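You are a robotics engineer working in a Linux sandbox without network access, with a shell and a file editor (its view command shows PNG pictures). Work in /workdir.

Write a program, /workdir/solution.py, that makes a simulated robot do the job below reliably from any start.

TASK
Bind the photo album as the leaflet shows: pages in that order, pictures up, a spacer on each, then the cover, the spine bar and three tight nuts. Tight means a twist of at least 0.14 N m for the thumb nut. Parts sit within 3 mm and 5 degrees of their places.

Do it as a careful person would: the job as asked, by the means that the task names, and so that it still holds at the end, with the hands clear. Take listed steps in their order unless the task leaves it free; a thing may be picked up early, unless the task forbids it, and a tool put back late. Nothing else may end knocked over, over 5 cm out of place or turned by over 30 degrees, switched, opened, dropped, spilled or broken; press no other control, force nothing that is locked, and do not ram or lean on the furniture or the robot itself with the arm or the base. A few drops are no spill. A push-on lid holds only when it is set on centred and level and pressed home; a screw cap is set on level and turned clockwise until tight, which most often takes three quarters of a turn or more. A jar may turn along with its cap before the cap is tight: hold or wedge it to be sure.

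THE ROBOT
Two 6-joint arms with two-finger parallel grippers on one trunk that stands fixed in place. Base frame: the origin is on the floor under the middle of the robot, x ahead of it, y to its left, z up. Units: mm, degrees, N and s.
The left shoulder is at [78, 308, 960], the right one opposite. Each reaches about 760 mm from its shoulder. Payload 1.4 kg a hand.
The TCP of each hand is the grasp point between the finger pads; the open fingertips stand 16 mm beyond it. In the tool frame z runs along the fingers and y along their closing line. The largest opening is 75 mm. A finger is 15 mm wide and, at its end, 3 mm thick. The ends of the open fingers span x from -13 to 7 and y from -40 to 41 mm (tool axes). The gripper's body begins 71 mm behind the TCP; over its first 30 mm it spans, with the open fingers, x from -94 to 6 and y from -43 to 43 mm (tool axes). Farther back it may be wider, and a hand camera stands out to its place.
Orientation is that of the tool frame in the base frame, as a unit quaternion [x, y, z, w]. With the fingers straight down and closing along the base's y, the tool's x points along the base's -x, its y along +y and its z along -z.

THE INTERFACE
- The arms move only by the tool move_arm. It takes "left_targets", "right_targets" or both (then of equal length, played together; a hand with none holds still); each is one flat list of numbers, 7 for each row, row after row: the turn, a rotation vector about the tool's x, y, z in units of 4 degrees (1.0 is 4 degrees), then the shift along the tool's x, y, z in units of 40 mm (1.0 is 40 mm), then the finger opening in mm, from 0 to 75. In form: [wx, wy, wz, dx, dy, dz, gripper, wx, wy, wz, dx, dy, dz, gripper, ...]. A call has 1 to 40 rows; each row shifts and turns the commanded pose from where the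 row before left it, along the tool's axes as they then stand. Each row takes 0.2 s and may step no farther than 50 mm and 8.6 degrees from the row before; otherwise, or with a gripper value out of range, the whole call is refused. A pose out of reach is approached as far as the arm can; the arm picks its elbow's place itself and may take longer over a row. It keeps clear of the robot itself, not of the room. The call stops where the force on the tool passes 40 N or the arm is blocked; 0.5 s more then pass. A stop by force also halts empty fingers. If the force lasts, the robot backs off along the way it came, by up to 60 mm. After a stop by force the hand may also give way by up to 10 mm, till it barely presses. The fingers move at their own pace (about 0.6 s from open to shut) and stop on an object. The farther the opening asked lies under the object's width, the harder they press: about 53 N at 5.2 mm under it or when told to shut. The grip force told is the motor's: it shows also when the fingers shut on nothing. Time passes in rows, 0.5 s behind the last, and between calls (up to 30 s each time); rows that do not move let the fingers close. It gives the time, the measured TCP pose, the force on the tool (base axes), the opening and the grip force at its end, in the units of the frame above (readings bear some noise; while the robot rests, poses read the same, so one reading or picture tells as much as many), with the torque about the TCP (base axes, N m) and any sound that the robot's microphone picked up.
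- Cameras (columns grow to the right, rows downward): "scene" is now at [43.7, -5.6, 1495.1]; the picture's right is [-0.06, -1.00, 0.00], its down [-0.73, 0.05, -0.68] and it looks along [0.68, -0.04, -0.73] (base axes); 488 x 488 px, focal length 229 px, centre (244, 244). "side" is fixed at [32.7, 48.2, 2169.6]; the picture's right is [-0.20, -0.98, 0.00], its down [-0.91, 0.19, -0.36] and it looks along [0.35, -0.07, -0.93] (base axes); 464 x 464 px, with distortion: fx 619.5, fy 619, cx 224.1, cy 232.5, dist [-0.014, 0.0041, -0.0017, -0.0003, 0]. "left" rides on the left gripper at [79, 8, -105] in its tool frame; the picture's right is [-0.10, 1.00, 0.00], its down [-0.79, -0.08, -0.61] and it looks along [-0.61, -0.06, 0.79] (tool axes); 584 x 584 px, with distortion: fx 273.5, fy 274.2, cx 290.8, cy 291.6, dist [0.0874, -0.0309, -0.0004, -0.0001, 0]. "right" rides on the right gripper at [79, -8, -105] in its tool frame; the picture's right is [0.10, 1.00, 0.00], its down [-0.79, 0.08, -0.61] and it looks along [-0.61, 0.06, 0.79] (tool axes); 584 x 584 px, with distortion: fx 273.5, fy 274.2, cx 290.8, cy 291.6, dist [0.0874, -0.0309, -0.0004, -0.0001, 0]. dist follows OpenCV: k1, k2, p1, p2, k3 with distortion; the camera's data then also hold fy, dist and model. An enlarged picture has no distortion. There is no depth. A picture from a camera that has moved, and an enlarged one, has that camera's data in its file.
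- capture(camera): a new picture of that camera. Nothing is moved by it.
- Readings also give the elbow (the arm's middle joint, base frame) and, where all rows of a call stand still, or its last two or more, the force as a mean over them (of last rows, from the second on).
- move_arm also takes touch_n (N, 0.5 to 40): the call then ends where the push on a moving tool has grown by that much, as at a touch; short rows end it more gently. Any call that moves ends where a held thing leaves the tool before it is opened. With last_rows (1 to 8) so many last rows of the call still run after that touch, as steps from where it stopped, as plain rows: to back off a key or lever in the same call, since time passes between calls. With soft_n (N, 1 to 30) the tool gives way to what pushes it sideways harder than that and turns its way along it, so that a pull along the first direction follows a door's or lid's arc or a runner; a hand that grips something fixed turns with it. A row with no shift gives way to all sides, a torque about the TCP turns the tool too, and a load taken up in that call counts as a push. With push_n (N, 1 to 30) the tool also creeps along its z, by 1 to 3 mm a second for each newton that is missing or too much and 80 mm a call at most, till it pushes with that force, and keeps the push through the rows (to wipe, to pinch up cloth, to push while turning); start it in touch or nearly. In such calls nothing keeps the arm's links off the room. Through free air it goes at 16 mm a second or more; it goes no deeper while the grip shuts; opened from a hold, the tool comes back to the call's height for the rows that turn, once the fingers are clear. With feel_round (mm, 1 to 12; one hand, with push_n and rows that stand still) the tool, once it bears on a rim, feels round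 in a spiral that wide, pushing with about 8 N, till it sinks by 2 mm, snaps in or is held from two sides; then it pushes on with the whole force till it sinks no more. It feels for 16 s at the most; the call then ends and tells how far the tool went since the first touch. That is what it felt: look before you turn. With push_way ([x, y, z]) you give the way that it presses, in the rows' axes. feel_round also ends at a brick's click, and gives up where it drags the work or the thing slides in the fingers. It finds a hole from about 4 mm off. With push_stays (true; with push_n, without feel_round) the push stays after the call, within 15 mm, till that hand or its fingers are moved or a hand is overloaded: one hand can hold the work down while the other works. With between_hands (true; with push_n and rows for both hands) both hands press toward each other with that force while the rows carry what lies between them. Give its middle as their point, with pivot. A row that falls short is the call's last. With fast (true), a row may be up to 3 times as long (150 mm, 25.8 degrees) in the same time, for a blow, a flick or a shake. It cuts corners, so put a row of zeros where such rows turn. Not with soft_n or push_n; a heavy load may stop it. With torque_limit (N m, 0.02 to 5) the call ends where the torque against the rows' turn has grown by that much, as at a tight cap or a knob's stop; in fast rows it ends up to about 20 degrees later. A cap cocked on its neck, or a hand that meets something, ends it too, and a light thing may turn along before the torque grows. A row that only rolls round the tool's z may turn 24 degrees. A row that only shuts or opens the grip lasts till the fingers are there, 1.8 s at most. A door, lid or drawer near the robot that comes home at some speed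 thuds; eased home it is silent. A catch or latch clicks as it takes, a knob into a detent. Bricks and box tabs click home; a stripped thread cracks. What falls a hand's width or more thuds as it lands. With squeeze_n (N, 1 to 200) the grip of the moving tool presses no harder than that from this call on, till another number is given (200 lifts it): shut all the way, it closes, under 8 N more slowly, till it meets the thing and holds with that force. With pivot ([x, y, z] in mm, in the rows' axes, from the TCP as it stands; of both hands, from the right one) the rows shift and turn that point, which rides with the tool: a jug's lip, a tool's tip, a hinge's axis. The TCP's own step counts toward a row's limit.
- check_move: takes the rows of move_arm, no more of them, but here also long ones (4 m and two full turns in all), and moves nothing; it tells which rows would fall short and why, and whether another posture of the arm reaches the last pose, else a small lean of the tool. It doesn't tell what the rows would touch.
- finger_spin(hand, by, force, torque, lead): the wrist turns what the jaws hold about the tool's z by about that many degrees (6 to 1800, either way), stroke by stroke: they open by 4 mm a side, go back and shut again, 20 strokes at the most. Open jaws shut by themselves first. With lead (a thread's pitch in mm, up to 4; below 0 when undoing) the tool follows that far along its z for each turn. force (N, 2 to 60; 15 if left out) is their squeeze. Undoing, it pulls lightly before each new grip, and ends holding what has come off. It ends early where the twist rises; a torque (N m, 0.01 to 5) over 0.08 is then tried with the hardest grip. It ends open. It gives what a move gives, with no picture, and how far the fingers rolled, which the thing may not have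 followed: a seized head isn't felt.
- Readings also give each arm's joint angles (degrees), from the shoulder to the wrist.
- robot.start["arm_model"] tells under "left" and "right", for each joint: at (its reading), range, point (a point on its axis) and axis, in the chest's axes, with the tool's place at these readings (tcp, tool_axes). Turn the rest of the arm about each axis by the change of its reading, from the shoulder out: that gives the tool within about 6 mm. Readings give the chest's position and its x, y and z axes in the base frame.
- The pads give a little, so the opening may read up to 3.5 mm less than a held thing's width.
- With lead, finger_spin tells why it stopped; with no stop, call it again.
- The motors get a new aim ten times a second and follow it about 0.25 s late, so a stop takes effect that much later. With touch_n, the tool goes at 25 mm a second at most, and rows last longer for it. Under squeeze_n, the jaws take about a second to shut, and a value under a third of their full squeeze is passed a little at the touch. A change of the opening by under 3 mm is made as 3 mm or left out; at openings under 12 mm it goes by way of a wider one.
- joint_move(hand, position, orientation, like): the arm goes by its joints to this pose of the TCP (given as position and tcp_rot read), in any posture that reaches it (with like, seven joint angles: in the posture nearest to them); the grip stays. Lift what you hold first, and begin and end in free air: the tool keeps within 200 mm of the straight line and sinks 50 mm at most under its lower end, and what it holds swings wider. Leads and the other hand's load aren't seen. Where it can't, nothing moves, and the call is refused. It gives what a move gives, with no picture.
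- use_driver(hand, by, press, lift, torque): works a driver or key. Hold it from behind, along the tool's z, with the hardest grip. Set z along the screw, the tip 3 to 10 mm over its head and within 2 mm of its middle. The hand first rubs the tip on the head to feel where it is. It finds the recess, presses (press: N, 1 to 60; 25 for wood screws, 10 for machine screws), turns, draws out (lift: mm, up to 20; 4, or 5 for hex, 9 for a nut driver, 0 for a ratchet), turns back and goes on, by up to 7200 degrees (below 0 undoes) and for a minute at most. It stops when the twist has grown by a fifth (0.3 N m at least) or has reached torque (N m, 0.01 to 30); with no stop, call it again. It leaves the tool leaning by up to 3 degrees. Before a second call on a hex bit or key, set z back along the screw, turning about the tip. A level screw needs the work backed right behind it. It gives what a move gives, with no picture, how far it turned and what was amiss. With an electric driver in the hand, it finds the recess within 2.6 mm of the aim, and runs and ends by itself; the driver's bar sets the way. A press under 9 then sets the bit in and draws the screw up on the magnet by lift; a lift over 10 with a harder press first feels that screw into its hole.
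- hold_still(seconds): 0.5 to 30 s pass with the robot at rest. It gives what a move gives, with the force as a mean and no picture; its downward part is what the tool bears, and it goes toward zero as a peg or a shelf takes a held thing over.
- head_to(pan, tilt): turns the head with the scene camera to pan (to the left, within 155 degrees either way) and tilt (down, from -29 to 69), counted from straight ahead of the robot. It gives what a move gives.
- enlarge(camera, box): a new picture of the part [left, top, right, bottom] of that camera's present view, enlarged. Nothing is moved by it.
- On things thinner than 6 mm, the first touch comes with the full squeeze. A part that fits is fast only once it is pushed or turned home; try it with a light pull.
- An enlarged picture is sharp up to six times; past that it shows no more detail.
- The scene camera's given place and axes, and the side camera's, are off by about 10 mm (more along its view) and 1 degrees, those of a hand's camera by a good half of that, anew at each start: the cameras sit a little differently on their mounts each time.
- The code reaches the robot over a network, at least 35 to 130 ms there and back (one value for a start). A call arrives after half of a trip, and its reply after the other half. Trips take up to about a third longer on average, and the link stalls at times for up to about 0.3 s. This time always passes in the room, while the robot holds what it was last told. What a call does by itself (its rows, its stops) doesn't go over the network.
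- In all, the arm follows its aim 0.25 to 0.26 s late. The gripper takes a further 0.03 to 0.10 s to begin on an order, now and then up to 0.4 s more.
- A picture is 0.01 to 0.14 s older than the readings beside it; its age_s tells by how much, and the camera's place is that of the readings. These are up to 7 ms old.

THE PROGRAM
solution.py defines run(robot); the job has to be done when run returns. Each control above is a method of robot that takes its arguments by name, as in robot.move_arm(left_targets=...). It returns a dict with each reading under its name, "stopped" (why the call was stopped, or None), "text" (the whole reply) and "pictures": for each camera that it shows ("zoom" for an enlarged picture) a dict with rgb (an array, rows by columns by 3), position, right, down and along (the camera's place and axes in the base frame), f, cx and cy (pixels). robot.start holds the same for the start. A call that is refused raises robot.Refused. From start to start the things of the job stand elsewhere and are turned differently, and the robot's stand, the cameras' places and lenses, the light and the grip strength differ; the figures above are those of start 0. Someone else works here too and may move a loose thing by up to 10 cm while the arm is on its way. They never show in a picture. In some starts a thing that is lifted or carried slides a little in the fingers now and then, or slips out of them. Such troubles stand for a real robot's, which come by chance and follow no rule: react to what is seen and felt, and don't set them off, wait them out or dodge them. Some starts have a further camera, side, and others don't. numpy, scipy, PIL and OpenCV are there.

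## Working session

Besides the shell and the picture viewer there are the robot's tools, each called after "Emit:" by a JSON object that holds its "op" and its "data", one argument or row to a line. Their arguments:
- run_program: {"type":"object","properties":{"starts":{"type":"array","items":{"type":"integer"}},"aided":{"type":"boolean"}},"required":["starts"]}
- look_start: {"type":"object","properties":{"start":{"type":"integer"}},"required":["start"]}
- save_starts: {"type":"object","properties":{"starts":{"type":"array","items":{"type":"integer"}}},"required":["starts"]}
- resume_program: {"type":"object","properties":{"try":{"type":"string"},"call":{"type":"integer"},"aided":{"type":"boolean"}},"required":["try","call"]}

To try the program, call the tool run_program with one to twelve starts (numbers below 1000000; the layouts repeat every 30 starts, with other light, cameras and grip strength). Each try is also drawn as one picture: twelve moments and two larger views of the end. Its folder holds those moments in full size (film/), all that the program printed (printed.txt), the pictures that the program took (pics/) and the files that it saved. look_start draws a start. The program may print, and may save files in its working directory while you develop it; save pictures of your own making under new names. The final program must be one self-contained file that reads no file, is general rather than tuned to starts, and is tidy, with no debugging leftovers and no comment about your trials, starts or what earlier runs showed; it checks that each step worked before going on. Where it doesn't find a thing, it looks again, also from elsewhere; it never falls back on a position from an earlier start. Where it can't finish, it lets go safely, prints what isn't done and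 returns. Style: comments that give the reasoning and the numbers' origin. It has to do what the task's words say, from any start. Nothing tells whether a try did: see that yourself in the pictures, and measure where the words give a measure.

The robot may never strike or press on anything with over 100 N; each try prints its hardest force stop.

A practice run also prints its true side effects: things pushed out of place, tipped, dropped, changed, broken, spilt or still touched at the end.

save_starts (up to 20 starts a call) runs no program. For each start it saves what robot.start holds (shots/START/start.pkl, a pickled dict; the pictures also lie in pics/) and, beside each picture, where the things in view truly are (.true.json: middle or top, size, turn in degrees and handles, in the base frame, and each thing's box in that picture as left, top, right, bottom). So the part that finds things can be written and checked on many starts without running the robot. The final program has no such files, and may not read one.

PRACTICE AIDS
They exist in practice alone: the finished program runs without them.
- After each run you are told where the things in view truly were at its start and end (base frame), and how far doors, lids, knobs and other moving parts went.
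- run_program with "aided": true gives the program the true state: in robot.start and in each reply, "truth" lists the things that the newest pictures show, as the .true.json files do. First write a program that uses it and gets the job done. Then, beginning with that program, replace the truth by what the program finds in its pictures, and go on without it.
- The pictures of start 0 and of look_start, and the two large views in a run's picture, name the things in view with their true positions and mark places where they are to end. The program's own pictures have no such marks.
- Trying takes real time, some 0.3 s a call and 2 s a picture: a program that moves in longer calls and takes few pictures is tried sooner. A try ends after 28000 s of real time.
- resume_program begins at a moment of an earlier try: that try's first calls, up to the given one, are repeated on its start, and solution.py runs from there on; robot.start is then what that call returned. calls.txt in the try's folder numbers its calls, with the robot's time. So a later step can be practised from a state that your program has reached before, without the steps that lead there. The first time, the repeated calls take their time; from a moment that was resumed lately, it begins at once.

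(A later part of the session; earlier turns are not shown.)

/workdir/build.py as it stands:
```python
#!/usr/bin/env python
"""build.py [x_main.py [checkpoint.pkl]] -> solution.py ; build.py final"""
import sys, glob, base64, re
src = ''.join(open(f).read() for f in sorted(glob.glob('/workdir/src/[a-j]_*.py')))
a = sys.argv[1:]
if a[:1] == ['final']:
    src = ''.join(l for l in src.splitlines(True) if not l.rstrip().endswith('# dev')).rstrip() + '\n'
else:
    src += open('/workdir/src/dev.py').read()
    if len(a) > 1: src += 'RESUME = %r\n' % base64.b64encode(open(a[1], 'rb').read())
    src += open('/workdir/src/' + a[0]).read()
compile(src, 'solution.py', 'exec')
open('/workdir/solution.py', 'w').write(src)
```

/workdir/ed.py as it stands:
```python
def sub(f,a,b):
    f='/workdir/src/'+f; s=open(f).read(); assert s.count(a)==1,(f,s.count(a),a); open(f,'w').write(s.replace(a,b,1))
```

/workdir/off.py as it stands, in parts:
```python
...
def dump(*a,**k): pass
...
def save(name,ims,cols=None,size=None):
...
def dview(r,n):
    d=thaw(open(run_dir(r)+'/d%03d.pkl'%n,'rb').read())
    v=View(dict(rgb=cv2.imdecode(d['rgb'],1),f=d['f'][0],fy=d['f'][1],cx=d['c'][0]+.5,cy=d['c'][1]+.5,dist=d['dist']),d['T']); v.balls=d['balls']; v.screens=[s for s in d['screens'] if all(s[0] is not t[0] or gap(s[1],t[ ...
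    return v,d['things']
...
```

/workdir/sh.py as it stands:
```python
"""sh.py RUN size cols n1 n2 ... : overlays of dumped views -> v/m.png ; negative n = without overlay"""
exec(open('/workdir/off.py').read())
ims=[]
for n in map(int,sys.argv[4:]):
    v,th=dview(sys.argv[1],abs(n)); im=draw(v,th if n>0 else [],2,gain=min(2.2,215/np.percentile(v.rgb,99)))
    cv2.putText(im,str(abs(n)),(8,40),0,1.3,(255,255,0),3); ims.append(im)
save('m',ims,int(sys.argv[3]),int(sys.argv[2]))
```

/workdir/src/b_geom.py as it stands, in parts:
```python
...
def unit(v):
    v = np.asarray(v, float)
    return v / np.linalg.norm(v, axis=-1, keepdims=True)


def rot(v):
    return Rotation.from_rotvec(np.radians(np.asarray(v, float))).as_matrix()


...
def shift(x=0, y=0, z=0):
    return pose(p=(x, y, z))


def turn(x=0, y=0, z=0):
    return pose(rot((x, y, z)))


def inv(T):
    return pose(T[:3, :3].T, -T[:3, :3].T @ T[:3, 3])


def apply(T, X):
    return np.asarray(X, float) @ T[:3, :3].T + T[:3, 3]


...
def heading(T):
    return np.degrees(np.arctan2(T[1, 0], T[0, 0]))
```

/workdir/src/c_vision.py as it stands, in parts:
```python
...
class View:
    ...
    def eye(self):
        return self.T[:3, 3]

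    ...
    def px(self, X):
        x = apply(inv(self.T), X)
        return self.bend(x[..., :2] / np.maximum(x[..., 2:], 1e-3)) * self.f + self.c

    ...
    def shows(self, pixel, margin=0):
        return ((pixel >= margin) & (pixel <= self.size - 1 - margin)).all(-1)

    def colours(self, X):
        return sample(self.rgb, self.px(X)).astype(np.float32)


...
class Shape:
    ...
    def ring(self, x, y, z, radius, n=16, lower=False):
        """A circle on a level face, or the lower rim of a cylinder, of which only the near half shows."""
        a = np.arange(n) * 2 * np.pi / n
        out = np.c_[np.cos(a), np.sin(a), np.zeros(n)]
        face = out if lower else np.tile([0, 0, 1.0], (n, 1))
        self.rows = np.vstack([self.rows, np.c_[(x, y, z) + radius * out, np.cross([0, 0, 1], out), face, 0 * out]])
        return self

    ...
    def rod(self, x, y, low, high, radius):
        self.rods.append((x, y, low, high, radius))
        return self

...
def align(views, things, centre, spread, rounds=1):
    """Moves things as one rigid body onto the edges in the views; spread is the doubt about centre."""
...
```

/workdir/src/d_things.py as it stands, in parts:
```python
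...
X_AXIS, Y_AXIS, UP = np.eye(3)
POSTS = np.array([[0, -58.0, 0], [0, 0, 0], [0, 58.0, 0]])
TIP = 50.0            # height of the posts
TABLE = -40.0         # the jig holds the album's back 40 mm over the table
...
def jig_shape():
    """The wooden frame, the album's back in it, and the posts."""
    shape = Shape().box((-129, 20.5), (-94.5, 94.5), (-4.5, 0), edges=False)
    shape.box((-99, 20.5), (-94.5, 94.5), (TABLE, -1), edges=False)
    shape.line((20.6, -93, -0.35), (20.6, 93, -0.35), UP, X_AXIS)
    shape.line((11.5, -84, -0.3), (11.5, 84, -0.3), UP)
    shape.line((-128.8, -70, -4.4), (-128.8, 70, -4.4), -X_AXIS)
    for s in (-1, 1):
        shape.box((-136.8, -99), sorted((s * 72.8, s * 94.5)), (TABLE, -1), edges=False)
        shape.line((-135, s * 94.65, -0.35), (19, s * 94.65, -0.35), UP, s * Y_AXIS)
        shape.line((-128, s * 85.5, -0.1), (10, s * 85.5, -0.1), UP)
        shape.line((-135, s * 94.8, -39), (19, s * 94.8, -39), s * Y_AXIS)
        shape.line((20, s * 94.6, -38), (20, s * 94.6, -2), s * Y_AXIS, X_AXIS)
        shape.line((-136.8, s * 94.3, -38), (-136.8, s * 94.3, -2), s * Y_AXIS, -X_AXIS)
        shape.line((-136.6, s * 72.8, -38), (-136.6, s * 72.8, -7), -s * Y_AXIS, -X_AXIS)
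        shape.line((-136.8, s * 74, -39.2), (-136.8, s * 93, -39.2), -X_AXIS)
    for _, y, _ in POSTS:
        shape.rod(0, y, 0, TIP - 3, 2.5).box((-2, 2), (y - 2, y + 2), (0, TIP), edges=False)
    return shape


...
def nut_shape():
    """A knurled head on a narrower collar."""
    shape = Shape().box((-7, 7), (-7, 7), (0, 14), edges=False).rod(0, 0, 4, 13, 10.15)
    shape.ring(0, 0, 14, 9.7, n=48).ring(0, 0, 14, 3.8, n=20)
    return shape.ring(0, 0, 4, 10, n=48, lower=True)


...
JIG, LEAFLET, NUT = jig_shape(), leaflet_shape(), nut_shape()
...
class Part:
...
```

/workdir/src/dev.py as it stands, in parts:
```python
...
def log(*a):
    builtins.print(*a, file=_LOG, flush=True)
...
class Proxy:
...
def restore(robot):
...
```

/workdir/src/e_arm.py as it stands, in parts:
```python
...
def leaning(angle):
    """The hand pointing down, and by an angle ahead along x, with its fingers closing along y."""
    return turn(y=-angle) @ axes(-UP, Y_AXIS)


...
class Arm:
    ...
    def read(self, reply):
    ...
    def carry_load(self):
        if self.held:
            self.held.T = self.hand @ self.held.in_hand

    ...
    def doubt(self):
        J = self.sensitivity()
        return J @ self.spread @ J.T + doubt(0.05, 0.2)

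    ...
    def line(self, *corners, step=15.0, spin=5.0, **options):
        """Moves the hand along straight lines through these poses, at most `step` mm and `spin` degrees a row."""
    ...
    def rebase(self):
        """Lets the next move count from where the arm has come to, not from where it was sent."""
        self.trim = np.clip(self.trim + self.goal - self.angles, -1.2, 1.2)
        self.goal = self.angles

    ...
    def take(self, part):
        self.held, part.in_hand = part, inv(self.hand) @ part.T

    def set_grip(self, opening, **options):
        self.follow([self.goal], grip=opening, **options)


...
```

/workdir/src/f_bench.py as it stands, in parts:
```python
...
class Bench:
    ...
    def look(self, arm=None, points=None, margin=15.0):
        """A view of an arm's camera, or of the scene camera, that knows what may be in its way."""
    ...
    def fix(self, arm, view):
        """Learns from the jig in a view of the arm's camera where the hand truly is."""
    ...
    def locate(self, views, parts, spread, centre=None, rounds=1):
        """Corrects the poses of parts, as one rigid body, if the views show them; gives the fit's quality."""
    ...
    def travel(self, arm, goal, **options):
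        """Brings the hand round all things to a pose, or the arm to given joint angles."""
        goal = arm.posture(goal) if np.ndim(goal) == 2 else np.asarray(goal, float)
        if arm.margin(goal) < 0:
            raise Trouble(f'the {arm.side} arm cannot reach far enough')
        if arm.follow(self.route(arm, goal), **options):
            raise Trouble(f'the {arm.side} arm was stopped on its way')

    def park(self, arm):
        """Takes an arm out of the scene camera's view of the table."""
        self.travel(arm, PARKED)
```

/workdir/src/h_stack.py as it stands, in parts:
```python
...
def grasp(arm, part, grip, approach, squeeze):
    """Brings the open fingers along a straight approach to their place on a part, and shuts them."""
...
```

```bash
cd /workdir; python - <<'E'
from ed import sub
sub('src/d_things.py','''edges=False).rod(0, 0, 4, 13, 10.15)
    shape.ring(0, 0, 14, 9.7, n=48).ring(0, 0, 14, 3.8, n=20)
    return shape.ring(0, 0, 4, 10, n=48, lower=True)''','''edges=False).rod(0, 0, 4, 13, 9.9)
    shape.ring(0, 0, 14, 9.4, n=48).ring(0, 0, 14, 3.7, n=20).ring(0, 0, 4, 9.7, n=48, lower=True)
    return shape.ring(0, 0, 0, 6.6, n=32, lower=True)''')
E
cat > src/x4.py <<'E'
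def nut_grip(heading, lean=40):
    return shift(z=10) @ turn(z=heading) @ leaning(lean) @ shift(1, 0, -12)
def truth(robot):
    return [(t['centre'], t['yaw'], t['tilt']) + tuple((k, v) for k, v in t.items() if k not in ('name', 'centre', 'yaw', 'tilt', 'size', 'foot_top_z', 'box')) for t in robot.last.get('truth', []) if 'nut' in t['name']][:1]
def run(robot):
    robot = Proxy(robot)
    try:
        bench, order = restore(robot)
        arm = bench.left
        nut = Part('nut', NUT, shift(-216, 91, TABLE)); bench.parts.append(nut)
        G = nut_grip(-105)
        arm.grip = 38
        bench.travel(arm, shift(z=40) @ nut.T @ G)
        bench.locate([bench.look(arm, nut.middle, margin=22)], [nut], doubt((.3, .3, .01), (4, 4, 2)), rounds=3)
        grasp(arm, nut, G, 40 * UP, 20)
        bench.locate([bench.look(arm, nut.middle, margin=18)], [nut], doubt((1, 1, .01), 2), rounds=2)
        arm.take(nut)
        arm.line(shift(z=50) @ arm.hand)
        def hand(height, heading): return shift(z=height) @ turn(z=heading + 105) @ inv(nut.in_hand)
        def report(tag): log(tag, nut.T[:3, 3], 'F', arm.force, 'T', arm.torque, arm.opening, arm.reply['left_grip_force'], truth(robot), [l for l in arm.reply['text'].splitlines() if 'sound' in l or 'hear' in l])
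        A, B = 15, -85
        bench.travel(arm, hand(TIP + 20, A))
        for h in (20, 7):
            arm.rebase(); arm.line(hand(TIP + h, A), step=20)
            own = bench.look(arm, np.vstack([POSTS + (0, 0, 70), POSTS]), margin=15)
            bench.fix(arm, own)
            own = bench.look(arm, nut.middle, margin=18)
            bench.locate([own], [nut], doubt((1, 1, .01), 1.5), rounds=2)
            report('hover')
        push = np.zeros(3)
        along = rot((0, 0, A))[:, 0]
        arm.rebase(); arm.line(hand(TIP + 2, A), step=20); report('near'); arm.rebase()
        for k, s in enumerate((0, 0, 0, 1, 2, -1, -2, 3, -3)):
            if k: push += (s * along - nut.T[:3, 3]) * (.9, .9, 0)
            arm.line(shift(*push) @ hand(min(nut.T[2, 3], TIP) - 5, A), step=20)
            report('down %d' % s)
            if nut.T[2, 3] < TIP - 2 and k > 1: break
        dump('nut', bench.look(arm, (0, 0, 50), margin=18), [nut.thing])
        report('seated')
        z = nut.T[2, 3]
        for k in range(34):
            arm.line(*[hand(z - (3 if k < 3 else 0.3), a) for a in np.linspace(A, B, 14)[1:]], step=40, spin=7.9, torque_limit=0.25)
            report('stroke %d' % k)
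            if arm.reply['stopped']: log(arm.reply['text'])
            arm.set_grip(28)
            arm.held = None
            h = heading(nut.T @ turn(z=-105))
            arm.line(*[hand(z, a) for a in np.linspace(h, A, 14)[1:]], step=40, spin=7.9)
            arm.rebase(); arm.line(hand(z, A))
            if k < 4 or k % 4 == 0:
                bench.fix(arm, bench.look(arm, np.vstack([POSTS + (0, 0, 70), POSTS]), margin=15))
                nut.T = shift(z=z)
                bench.locate([bench.look(arm, (0, 0, z + 5), margin=18)], [nut], doubt((1, 1, .01), 1.5), rounds=2)
                z = nut.T[2, 3]
                report('open')
                if z < 30 or truth(robot)[0][0][2] < 800: break
            else: z -= 0.28
            arm.set_grip(0, squeeze_n=20)
            arm.held = nut; arm.carry_load()
        arm.set_grip(30); arm.held = None; arm.line(shift(z=40) @ arm.hand); bench.park(arm)
        dump('scene', bench.look(points=(0, 0, 50), margin=25))
    except Exception:
        log(traceback.format_exc())
E
python build.py x4.py runs/021_start6/cp_ready.pkl
```

```text
Traceback (most recent call last):
  File "<stdin>", line 2, in <module>
  File "/workdir/ed.py", line 2, in sub
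    f='/workdir/src/'+f; s=open(f).read(); assert s.count(a)==1,(f,s.count(a),a); open(f,'w').write(s.replace(a,b,1))
                           ~~~~^^^
FileNotFoundError: [Errno 2] No such file or directory: '/workdir/src/src/d_things.py'
```

Emit:
{"op": "resume_program", "data": {
  "try": "021_start6",
  "call": 44,
  "aided": true
}}

```text
start 6: the program ran to its end; ended at 115 s after 44 calls; force stops 0; side effects: none; picture: runs/027_start6/film.png
truly, at the start (base frame, mm): purple album page middle [470.0, -245.0, 824.0], turned 90.0 degrees; spacer strip middle [480.0, 173.0, 756.0], turned -90.0 degrees; blue album page middle [470.0, -347.0, 824.0], turned 90.0 degrees; spacer strip middle [480.0, 217.0, 756.0], turned -90.0 degrees; green album page middle [470.0, -177.0, 824.0], turned 90.0 degrees; spacer strip middle [480.0, 261.0, 756.0], turned -90.0 degrees; yellow album page middle [470.0, -313.0, 824.0], turned 90.0 degrees; spacer strip middle [480.0, 305.0, 756.0], turned -90.0 degrees; orange album page middle [470.0, -381.0, 824.0], turned 90.0 degrees; spacer strip middle [480.0, 349.0, 756.0], turned -90.0 degrees; red album page middle [470.0, -211.0, 824.0], turned 90.0 degrees; spacer strip middle [480.0, 393.0, 756.0], turned -90.0 degrees; album front cover middle [470.0, -280.0, 818.0], turned 90.0 degrees; spine bar middle [480.0, 437.0, 758.0], turned -90.0 degrees; thumb nut middle [328.0, 101.0, 747.0], turned 76.0 degrees; thumb nut middle [384.0, 3.0, 747.0], turned 29.0 degrees
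truly, at the end (base frame, mm): purple album page middle [470.0, -245.0, 824.0], turned 90.0 degrees; spacer strip middle [480.0, 173.0, 756.0], turned -90.0 degrees; blue album page middle [470.0, -347.0, 824.0], turned 90.0 degrees; spacer strip middle [480.0, 217.0, 756.0], turned -90.0 degrees; green album page middle [470.0, -177.0, 824.0], turned 90.0 degrees; spacer strip middle [480.0, 261.0, 756.0], turned -90.0 degrees; yellow album page middle [470.0, -313.0, 824.0], turned 90.0 degrees; spacer strip middle [480.0, 305.0, 756.0], turned -90.0 degrees; orange album page middle [470.0, -381.0, 824.0], turned 90.0 degrees; spacer strip middle [480.0, 349.0, 756.0], turned -90.0 degrees; red album page middle [470.0, -211.0, 824.0], turned 90.0 degrees; spacer strip middle [480.0, 393.0, 756.0], turned -90.0 degrees; album front cover middle [470.0, -280.0, 818.0], turned 90.0 degrees; spine bar middle [480.0, 437.0, 758.0], turned -90.0 degrees; thumb nut middle [501.0, 26.0, 790.0], turned 100.0 degrees; thumb nut middle [384.0, 3.0, 747.0], turned 29.0 degrees
```

```bash
cd /workdir; ./lg | grep -v '^  fix' | cut -c1-170
```

```text
/workdir/runs/027_start6

  locate nut [0.55] [ 0.06 -0.02 -0.   -3.44 -2.75 -1.91] [0.29 0.29 0.01 0.32 0.81 0.51] #1
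at grasp [-0.05 -0.01 -0.08  0.8  -0.03  0.38] [1.  0.4 1.7]
shut 19.2 16.4 [ 0.08  0.16  0.36 -0.27  0.09 -0.69] [1.6 1.2 2. ]
  locate nut [0.72] [ 0.11 -0.06  0.   -0.63 -0.17  0.65] [0.54 0.58 0.01 0.4  1.01 0.28] #2
  locate nut [0.76] [-0.01  0.13  0.    0.08  0.03 -0.02] [0.58 0.52 0.01 0.93 0.21 0.24] #4
hover [ 1.46 -0.17 69.18] F [0.8 0.1 1.2] T [ 0.04  0.04 -0.03] 19.2 16.2 [([542.0, 9.0, 857.0], -164.0, 0)] []
  locate nut [0.77] [-0.06 -0.02 -0.   -0.09 -0.03  0.02] [0.58 0.52 0.01 0.93 0.22 0.24] #6
hover [-0.47  0.03 56.52] F [0.5 0.  0.5] T [0.03 0.07 0.01] 19.2 16.4 [([540.0, 10.0, 844.0], -164.0, 0)] []
near [-1.49  1.04 50.49] F [-1.6  2.8  0. ] T [-0.02  0.02  0.01] 19.2 16.3 [([539.0, 10.0, 838.0], -164.0, 0)] []
down 0 [ 2.01 -1.47 49.65] F [ 3.4 -2.4  2.1] T [0.05 0.14 0.03] 19.2 16.2 [([542.0, 8.0, 837.0], -165.0, 0)] []
down 0 [ 1.98 -1.09 50.09] F [ 4.9 -4.8  2.6] T [ 0.03  0.08 -0.06] 19.2 16.5 [([542.0, 8.0, 837.0], -165.0, 1)] []
down 0 [ 0.76 -1.28 49.7 ] F [ 4.2 -3.6  1.7] T [ 0.05  0.14 -0.07] 19.2 15.6 [([541.0, 8.0, 837.0], -165.0, 1)] []
down 1 [ 1.19  0.   50.05] F [ 6.7 -8.2 -0.4] T [ 0.05 -0.01  0.01] 19.2 16.1 [([541.0, 9.0, 837.0], -165.0, 2)] []
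down 2 [ 1.18  0.18 49.67] F [-1.  -0.5  0.2] T [-0.02 -0.08  0.  ] 19.2 16.5 [([541.0, 9.0, 837.0], -165.0, 1)] []
down -1 [ 1.02  0.17 49.99] F [ 8.  -7.2  0.2] T [-0.01  0.05 -0.04] 19.2 16.0 [([541.0, 9.0, 837.0], -164.0, 2)] []
down -2 [-1.57  0.24 49.77] F [ 4.6 -3.7  0.8] T [ 0.04  0.08 -0.05] 19.2 16.1 [([539.0, 10.0, 837.0], -164.0, 2)] []
down 3 [-1.62  1.08 48.74] F [-9.   8.  -0.3] T [-0.15 -0.05  0.  ] 19.2 16.2 [([539.0, 10.0, 837.0], -164.0, 1)] []
down -3 [-1.79  0.99 49.02] F [-6.6  6.4  0.1] T [-0.07 -0.04 -0.05] 19.2 16.2 [([539.0, 10.0, 837.0], -164.0, 1)] [] #7
seated [-1.9   0.72 49.27] F [-1.8  2.6 -0.8] T [-0.06 -0.01 -0.02] 19.2 16.3 [([539.0, 10.0, 837.0], -164.0, 1)] []
stroke 0 [ 0.91 -0.15 48.57] F [-10.9   4.5  -0.5] T [ 0.   -0.1   0.09] 19.2 16.5 [([545.0, 14.0, 837.0], 96.0, 1)] []
  locate nut [0.23] [ 0.03 -0.14 -0.   -0.6   0.08 -0.59] [0.83 0.76 0.01 1.12 0.3  0.33] #9
open [ 0.    0.   49.27] F [ 0.1  1.4 -0.1] T [-0.01  0.   -0.04] 28.1 0.0 [([501.0, 26.0, 790.0], 100.0, 90)] [] #10
```

```bash
cd /workdir; python - <<'E'
from ed import sub
sub('d_things.py','''edges=False).rod(0, 0, 4, 13, 10.15)
    shape.ring(0, 0, 14, 9.7, n=48).ring(0, 0, 14, 3.8, n=20)
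    return shape.ring(0, 0, 4, 10, n=48, lower=True)''','''edges=False).rod(0, 0, 4, 13, 9.9)
    shape.ring(0, 0, 14, 9.4, n=48).ring(0, 0, 14, 3.7, n=20).ring(0, 0, 4, 9.7, n=48, lower=True)
    return shape.ring(0, 0, 0, 6.6, n=32, lower=True)''')
E
cat > /tmp/a.py <<'E'
exec(open('/workdir/off.py').read())
for r,ns in (('026',(1,2,4,7,9)),('027',(1,2,4,6,7))):
  for n in ns:
    v,th=dview(r,n); T=th[0][1]; v.screens=[]
    d=unit(v.eye-T[:3,3]-(0,0,7))
    out=[]
    for sig in (1.5,6):
      for b in (0,6):
        T2=shift(*d*b)@T
        f=align([v],[(NUT,T2)],T2[:3,3]+(0,0,7),doubt((1,1,.01),sig),rounds=2)
        out.append(((f.move@T2)[:3,3]-T[:3,3])@d)
    print(r,n,np.array(out),round(f.quality,2),np.sqrt(d@f.spread[3:,3:]@d).round(2))
E
python /tmp/a.py
```

```text
026 1 [0.59 4.55 1.32 1.74] 0.61 1.02
026 2 [0.97 4.2  1.81 2.18] 0.74 1.05
026 4 [0.84 4.06 1.62 1.88] 0.8 1.0
026 7 [0.99 4.1  1.78 2.03] 0.8 0.97
026 9 [1.06 4.13 1.87 2.18] 0.8 0.96
027 1 [0.72 4.71 1.49 1.97] 0.61 1.01
027 2 [1.03 4.52 1.9  2.21] 0.73 1.0
027 4 [1.14 4.1  2.09 2.42] 0.79 0.97
027 6 [1.17 4.12 2.02 2.31] 0.8 0.96
027 7 [1.11 4.55 1.94 2.31] 0.78 0.96
```

```bash
cd /workdir; cat > /tmp/a.py <<'E'
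exec(open('/workdir/off.py').read())
ims=[]
for r,ns in (('026',(2,4,7,9)),('027',(2,4,6,7))):
  for n in ns:
    v,th=dview(r,n); T=th[0][1]; v.screens=[]
    d=unit(v.eye-T[:3,3]); side=unit(np.cross(d,T[:3,2]))
    s=np.arange(-9,9.001,.02); z=np.arange(-1,6,.02)
    X=T[:3,3]+s[None,:,None]*side+z[:,None,None]*T[:3,2]
    im=v.colours(X); ims.append(np.clip(im*1.5,0,255).astype(np.uint8)[::-1])
    out=[]
    for z0,z1 in((.6,1.2),(1.2,1.8),(1.8,2.4)):
        pr=im[(z>z0)&(z<z1)].mean(0); g=np.linalg.norm(ndimage.gaussian_filter1d(pr,4,axis=0,order=1),axis=1)
        a=s[(g*(abs(s+7)<.7)).argmax()]; b=s[(g*(abs(s-7)<.7)).argmax()]
        out.append(((b-a)/2,(a+b)/2))
    print(r,n,round(np.linalg.norm(v.eye-T[:3,3]),1),np.array(out).T.ravel())
save('m',ims,2)
E
rm -f v/m.png; python /tmp/a.py
```

```text
026 2 137.5 [ 6.9   7.15  6.66 -0.06  0.27 -0.3 ]
026 4 137.6 [ 6.98  7.07  7.2  -0.04 -0.09  0.18]
026 7 137.6 [ 6.99  6.93  7.2  -0.07  0.01  0.12]
026 9 137.6 [ 6.97  6.98  7.19 -0.05 -0.04  0.13]
027 2 138.8 [ 6.81  7.18  6.68  0.01  0.2  -0.34]
027 4 138.9 [ 7.    6.96  7.19 -0.04  0.04  0.17]
027 6 138.8 [ 6.98  7.01  7.2  -0.    0.01  0.2 ]
027 7 138.8 [ 7.11  7.02  7.19  0.13 -0.    0.17]
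```

View /workdir/v/m.png

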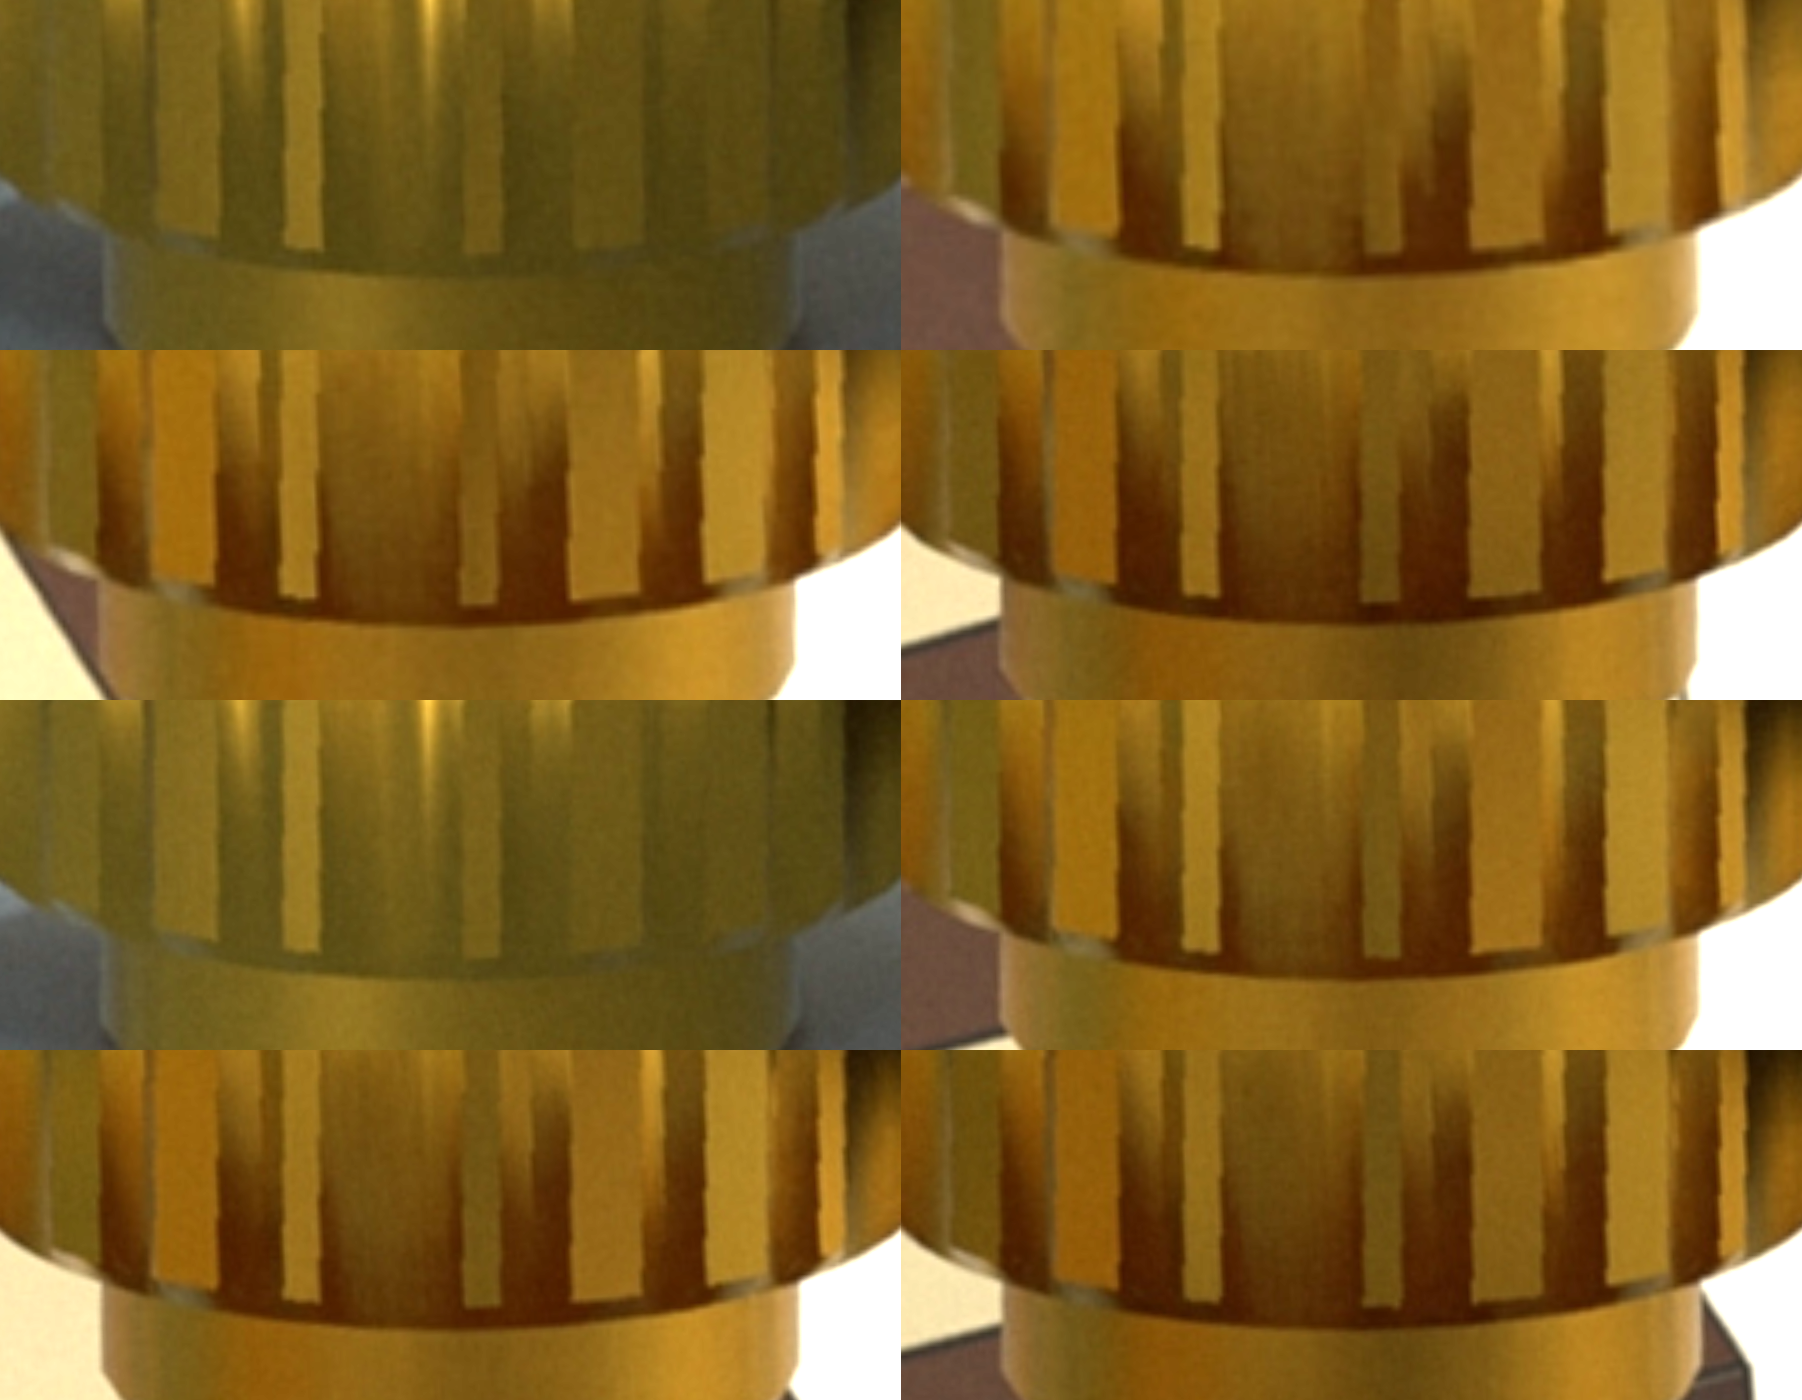

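```bash
cd /workdir; cat > /tmp/a.py <<'E'
exec(open('/workdir/off.py').read())
ims=[]
for r,ns in (('026',(3,6,4,9)),('027',(3,5,4,7))):
  for n in ns:
    v,th=dview(r,n); M=th[0][1] if th[0][0] is JIG else np.eye(4)
    line=[]
    for p in POSTS:
        p=apply(M,p)
        if not v.shows(v.px(p+(0,0,38)),5): continue
        d=unit(v.eye-p); side=unit(np.cross(d,UP))
        s=np.arange(-6,6.001,.02); z=np.arange(0,54,.1)
        X=p+s[None,:,None]*side+z[:,None,None]*UP
        im=v.colours(X); ims.append(np.clip(im*1.3,0,255).astype(np.uint8)[::-1,::5])
        out=[]
        for z0,z1 in((34,39),(42,47)):
            pr=im[(z>z0)&(z<z1)].mean(0); g=np.linalg.norm(ndimage.gaussian_filter1d(pr,4,axis=0,order=1),axis=1)
            a=s[(g*(abs(s+2.8)<1.2)).argmax()]; b=s[(g*(abs(s-2.8)<1.2)).argmax()]
            out.append(((b-a)/2,(a+b)/2))
        line.append(np.array(out).T.ravel())
    print(r,n,v.f[0].round(),*line)
save('m',ims,len(ims))
E
rm -f v/m.png; python /tmp/a.py; cp v/m.png v/m2.png; python sh.py 027 800 2 3 5; grep -o 'spacer strip middle [^;]*' runs/021_start6/*.txt | head
```

```text
026 3 569.0 [2.64 3.03 0.16 0.19] [2.84 2.9  0.1  0.1 ] [2.84 2.87 0.02 0.01]
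026 6 559.0 [ 2.74  3.01 -0.06  0.05] [ 2.84  2.8  -0.02  0.02] [ 2.82  2.86 -0.08 -0.06]
026 4 1279.0 [2.88 2.94 0.18 0.16]
026 9 1820.0 [2.89 3.15 0.19 0.37]
027 3 565.0 [2.66 3.09 0.04 0.15] [ 2.82  2.92 -0.04 -0.06] [ 2.84  2.84 -0.04 -0.  ]
027 5 562.0 [2.95 3.01 0.21 0.07] [ 2.82  2.88 -0.04 -0.16] [ 2.82  2.71 -0.04  0.07]
027 4 1921.0
027 7 1921.0 [2.88 2.98 0.12 0.08]
```

View /workdir/v/m.png

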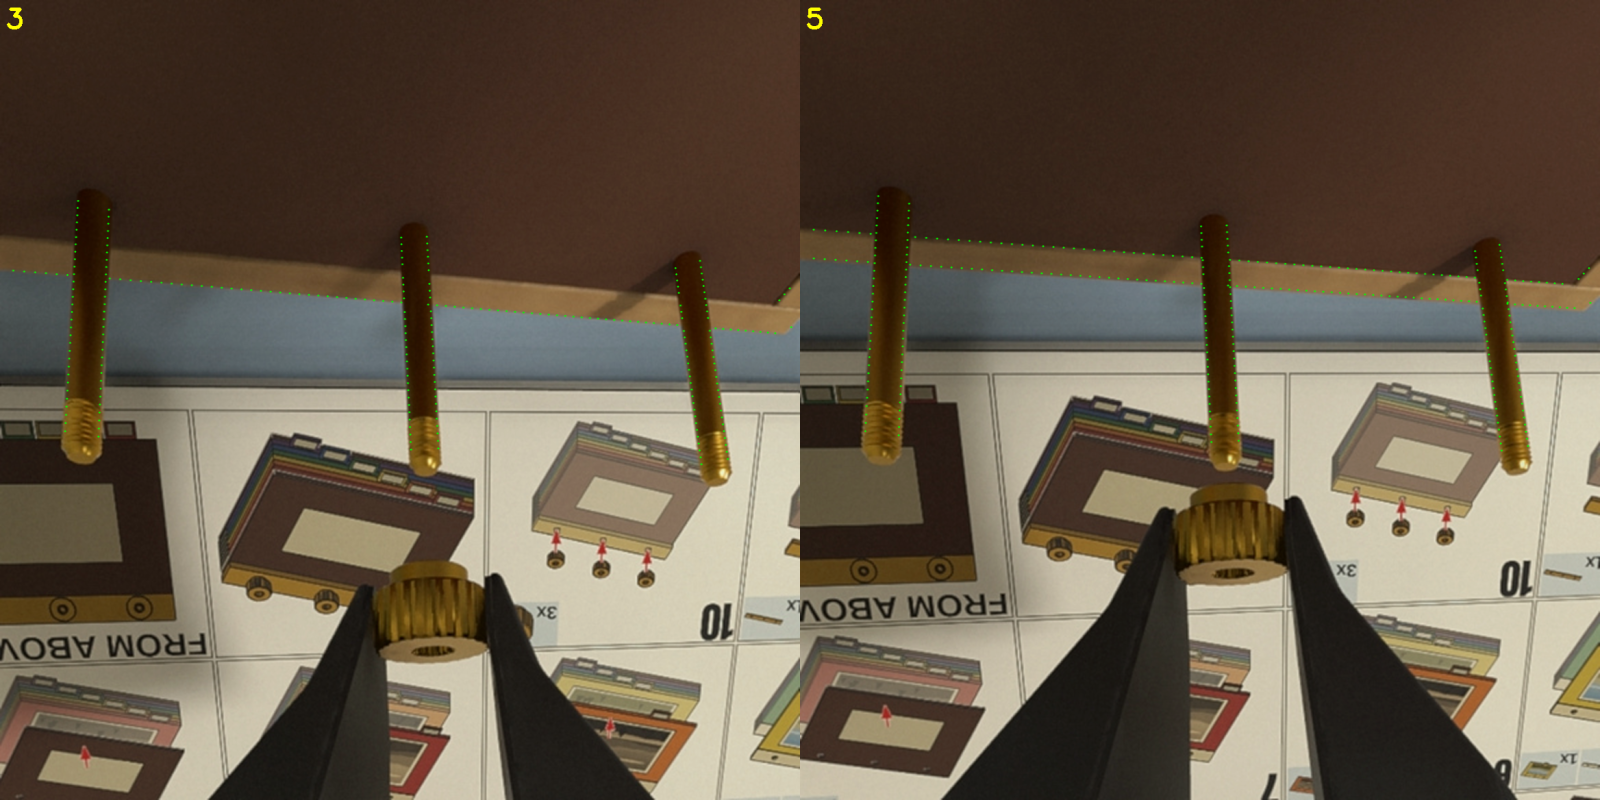

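```bash
cd /workdir; python - <<'E'
from ed import sub
sub('d_things.py','''edges=False).rod(0, 0, 4, 13, 9.9)
    shape.ring(0, 0, 14, 9.4, n=48).ring(0, 0, 14, 3.7, n=20).ring(0, 0, 4, 9.7, n=48, lower=True)
    return shape.ring(0, 0, 0, 6.6, n=32, lower=True)''','''edges=False).rod(0, 0, 4, 13, 9.8)
    shape.ring(0, 0, 13.85, 9.3, n=48).ring(0, 0, 13.85, 3.7, n=20).ring(0, 0, 3.9, 9.6, n=48, lower=True)
    return shape.ring(0, 0, 0, 6.6, n=32, lower=True)''')
sub('d_things.py','TIP - 3, 2.5)','TIP - 3, 2.75)')
sub('x4.py','''        push = np.zeros(3)
''','')
sub('x4.py','''        arm.rebase(); arm.line(hand(TIP + 2, A), step=20); report('near'); arm.rebase()
        for k, s in enumerate((0, 0, 0, 1, 2, -1, -2, 3, -3)):
            if k: push += (s * along - nut.T[:3, 3]) * (.9, .9, 0)
            arm.line(shift(*push) @ hand(min(nut.T[2, 3], TIP) - 5, A), step=20)
            report('down %d' % s)
            if nut.T[2, 3] < TIP - 2 and k > 1: break
''','''        for k, s in enumerate((0, 0, 1, -1, 2, -2, 0, 3, -3)):
            for h in (9, 2.5, -5)[k == 0:]:
                arm.rebase(); arm.line(shift(*s * along) @ hand(TIP + h, A), step=20)
                report('peck %d %d' % (s, h))
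            if nut.T[2, 3] < TIP - 2: break
        arm.line(hand(TIP - 9, A), step=20); report('deeper')
''')
sub('x4.py',"doubt((1, 1, .01), 2), rounds=2)","doubt((1, 1, .01), 4), rounds=2)")
E
python /tmp/a.py >/dev/null; python build.py x4.py runs/021_start6/cp_ready.pkl
```

```text
(no output)
```

Emit:
{"op": "resume_program", "data": {
  "try": "021_start6",
  "call": 44,
  "aided": true
}}

```text
start 6: the program ran to its end; ended at 496 s after 248 calls; force stops 0; side effects: none; picture: runs/028_start6/film.png
truly, at the start (base frame, mm): purple album page middle [470.0, -245.0, 824.0], turned 90.0 degrees; spacer strip middle [480.0, 173.0, 756.0], turned -90.0 degrees; blue album page middle [470.0, -347.0, 824.0], turned 90.0 degrees; spacer strip middle [480.0, 217.0, 756.0], turned -90.0 degrees; green album page middle [470.0, -177.0, 824.0], turned 90.0 degrees; spacer strip middle [480.0, 261.0, 756.0], turned -90.0 degrees; yellow album page middle [470.0, -313.0, 824.0], turned 90.0 degrees; spacer strip middle [480.0, 305.0, 756.0], turned -90.0 degrees; orange album page middle [470.0, -381.0, 824.0], turned 90.0 degrees; spacer strip middle [480.0, 349.0, 756.0], turned -90.0 degrees; red album page middle [470.0, -211.0, 824.0], turned 90.0 degrees; spacer strip middle [480.0, 393.0, 756.0], turned -90.0 degrees; album front cover middle [470.0, -280.0, 818.0], turned 90.0 degrees; spine bar middle [480.0, 437.0, 758.0], turned -90.0 degrees; thumb nut middle [328.0, 101.0, 747.0], turned 76.0 degrees; thumb nut middle [384.0, 3.0, 747.0], turned 29.0 degrees
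truly, at the end (base frame, mm): purple album page middle [470.0, -245.0, 824.0], turned 90.0 degrees; spacer strip middle [480.0, 173.0, 756.0], turned -90.0 degrees; blue album page middle [470.0, -347.0, 824.0], turned 90.0 degrees; spacer strip middle [480.0, 217.0, 756.0], turned -90.0 degrees; green album page middle [470.0, -177.0, 824.0], turned 90.0 degrees; spacer strip middle [480.0, 261.0, 756.0], turned -90.0 degrees; yellow album page middle [470.0, -313.0, 824.0], turned 90.0 degrees; spacer strip middle [480.0, 305.0, 756.0], turned -90.0 degrees; orange album page middle [470.0, -381.0, 824.0], turned 90.0 degrees; spacer strip middle [480.0, 349.0, 756.0], turned -90.0 degrees; red album page middle [470.0, -211.0, 824.0], turned 90.0 degrees; spacer strip middle [480.0, 393.0, 756.0], turned -90.0 degrees; album front cover middle [470.0, -280.0, 818.0], turned 90.0 degrees; spine bar middle [480.0, 437.0, 758.0], turned -90.0 degrees; thumb nut middle [544.0, 11.0, 827.0], turned -164.0 degrees; thumb nut middle [384.0, 3.0, 747.0], turned 29.0 degrees
```

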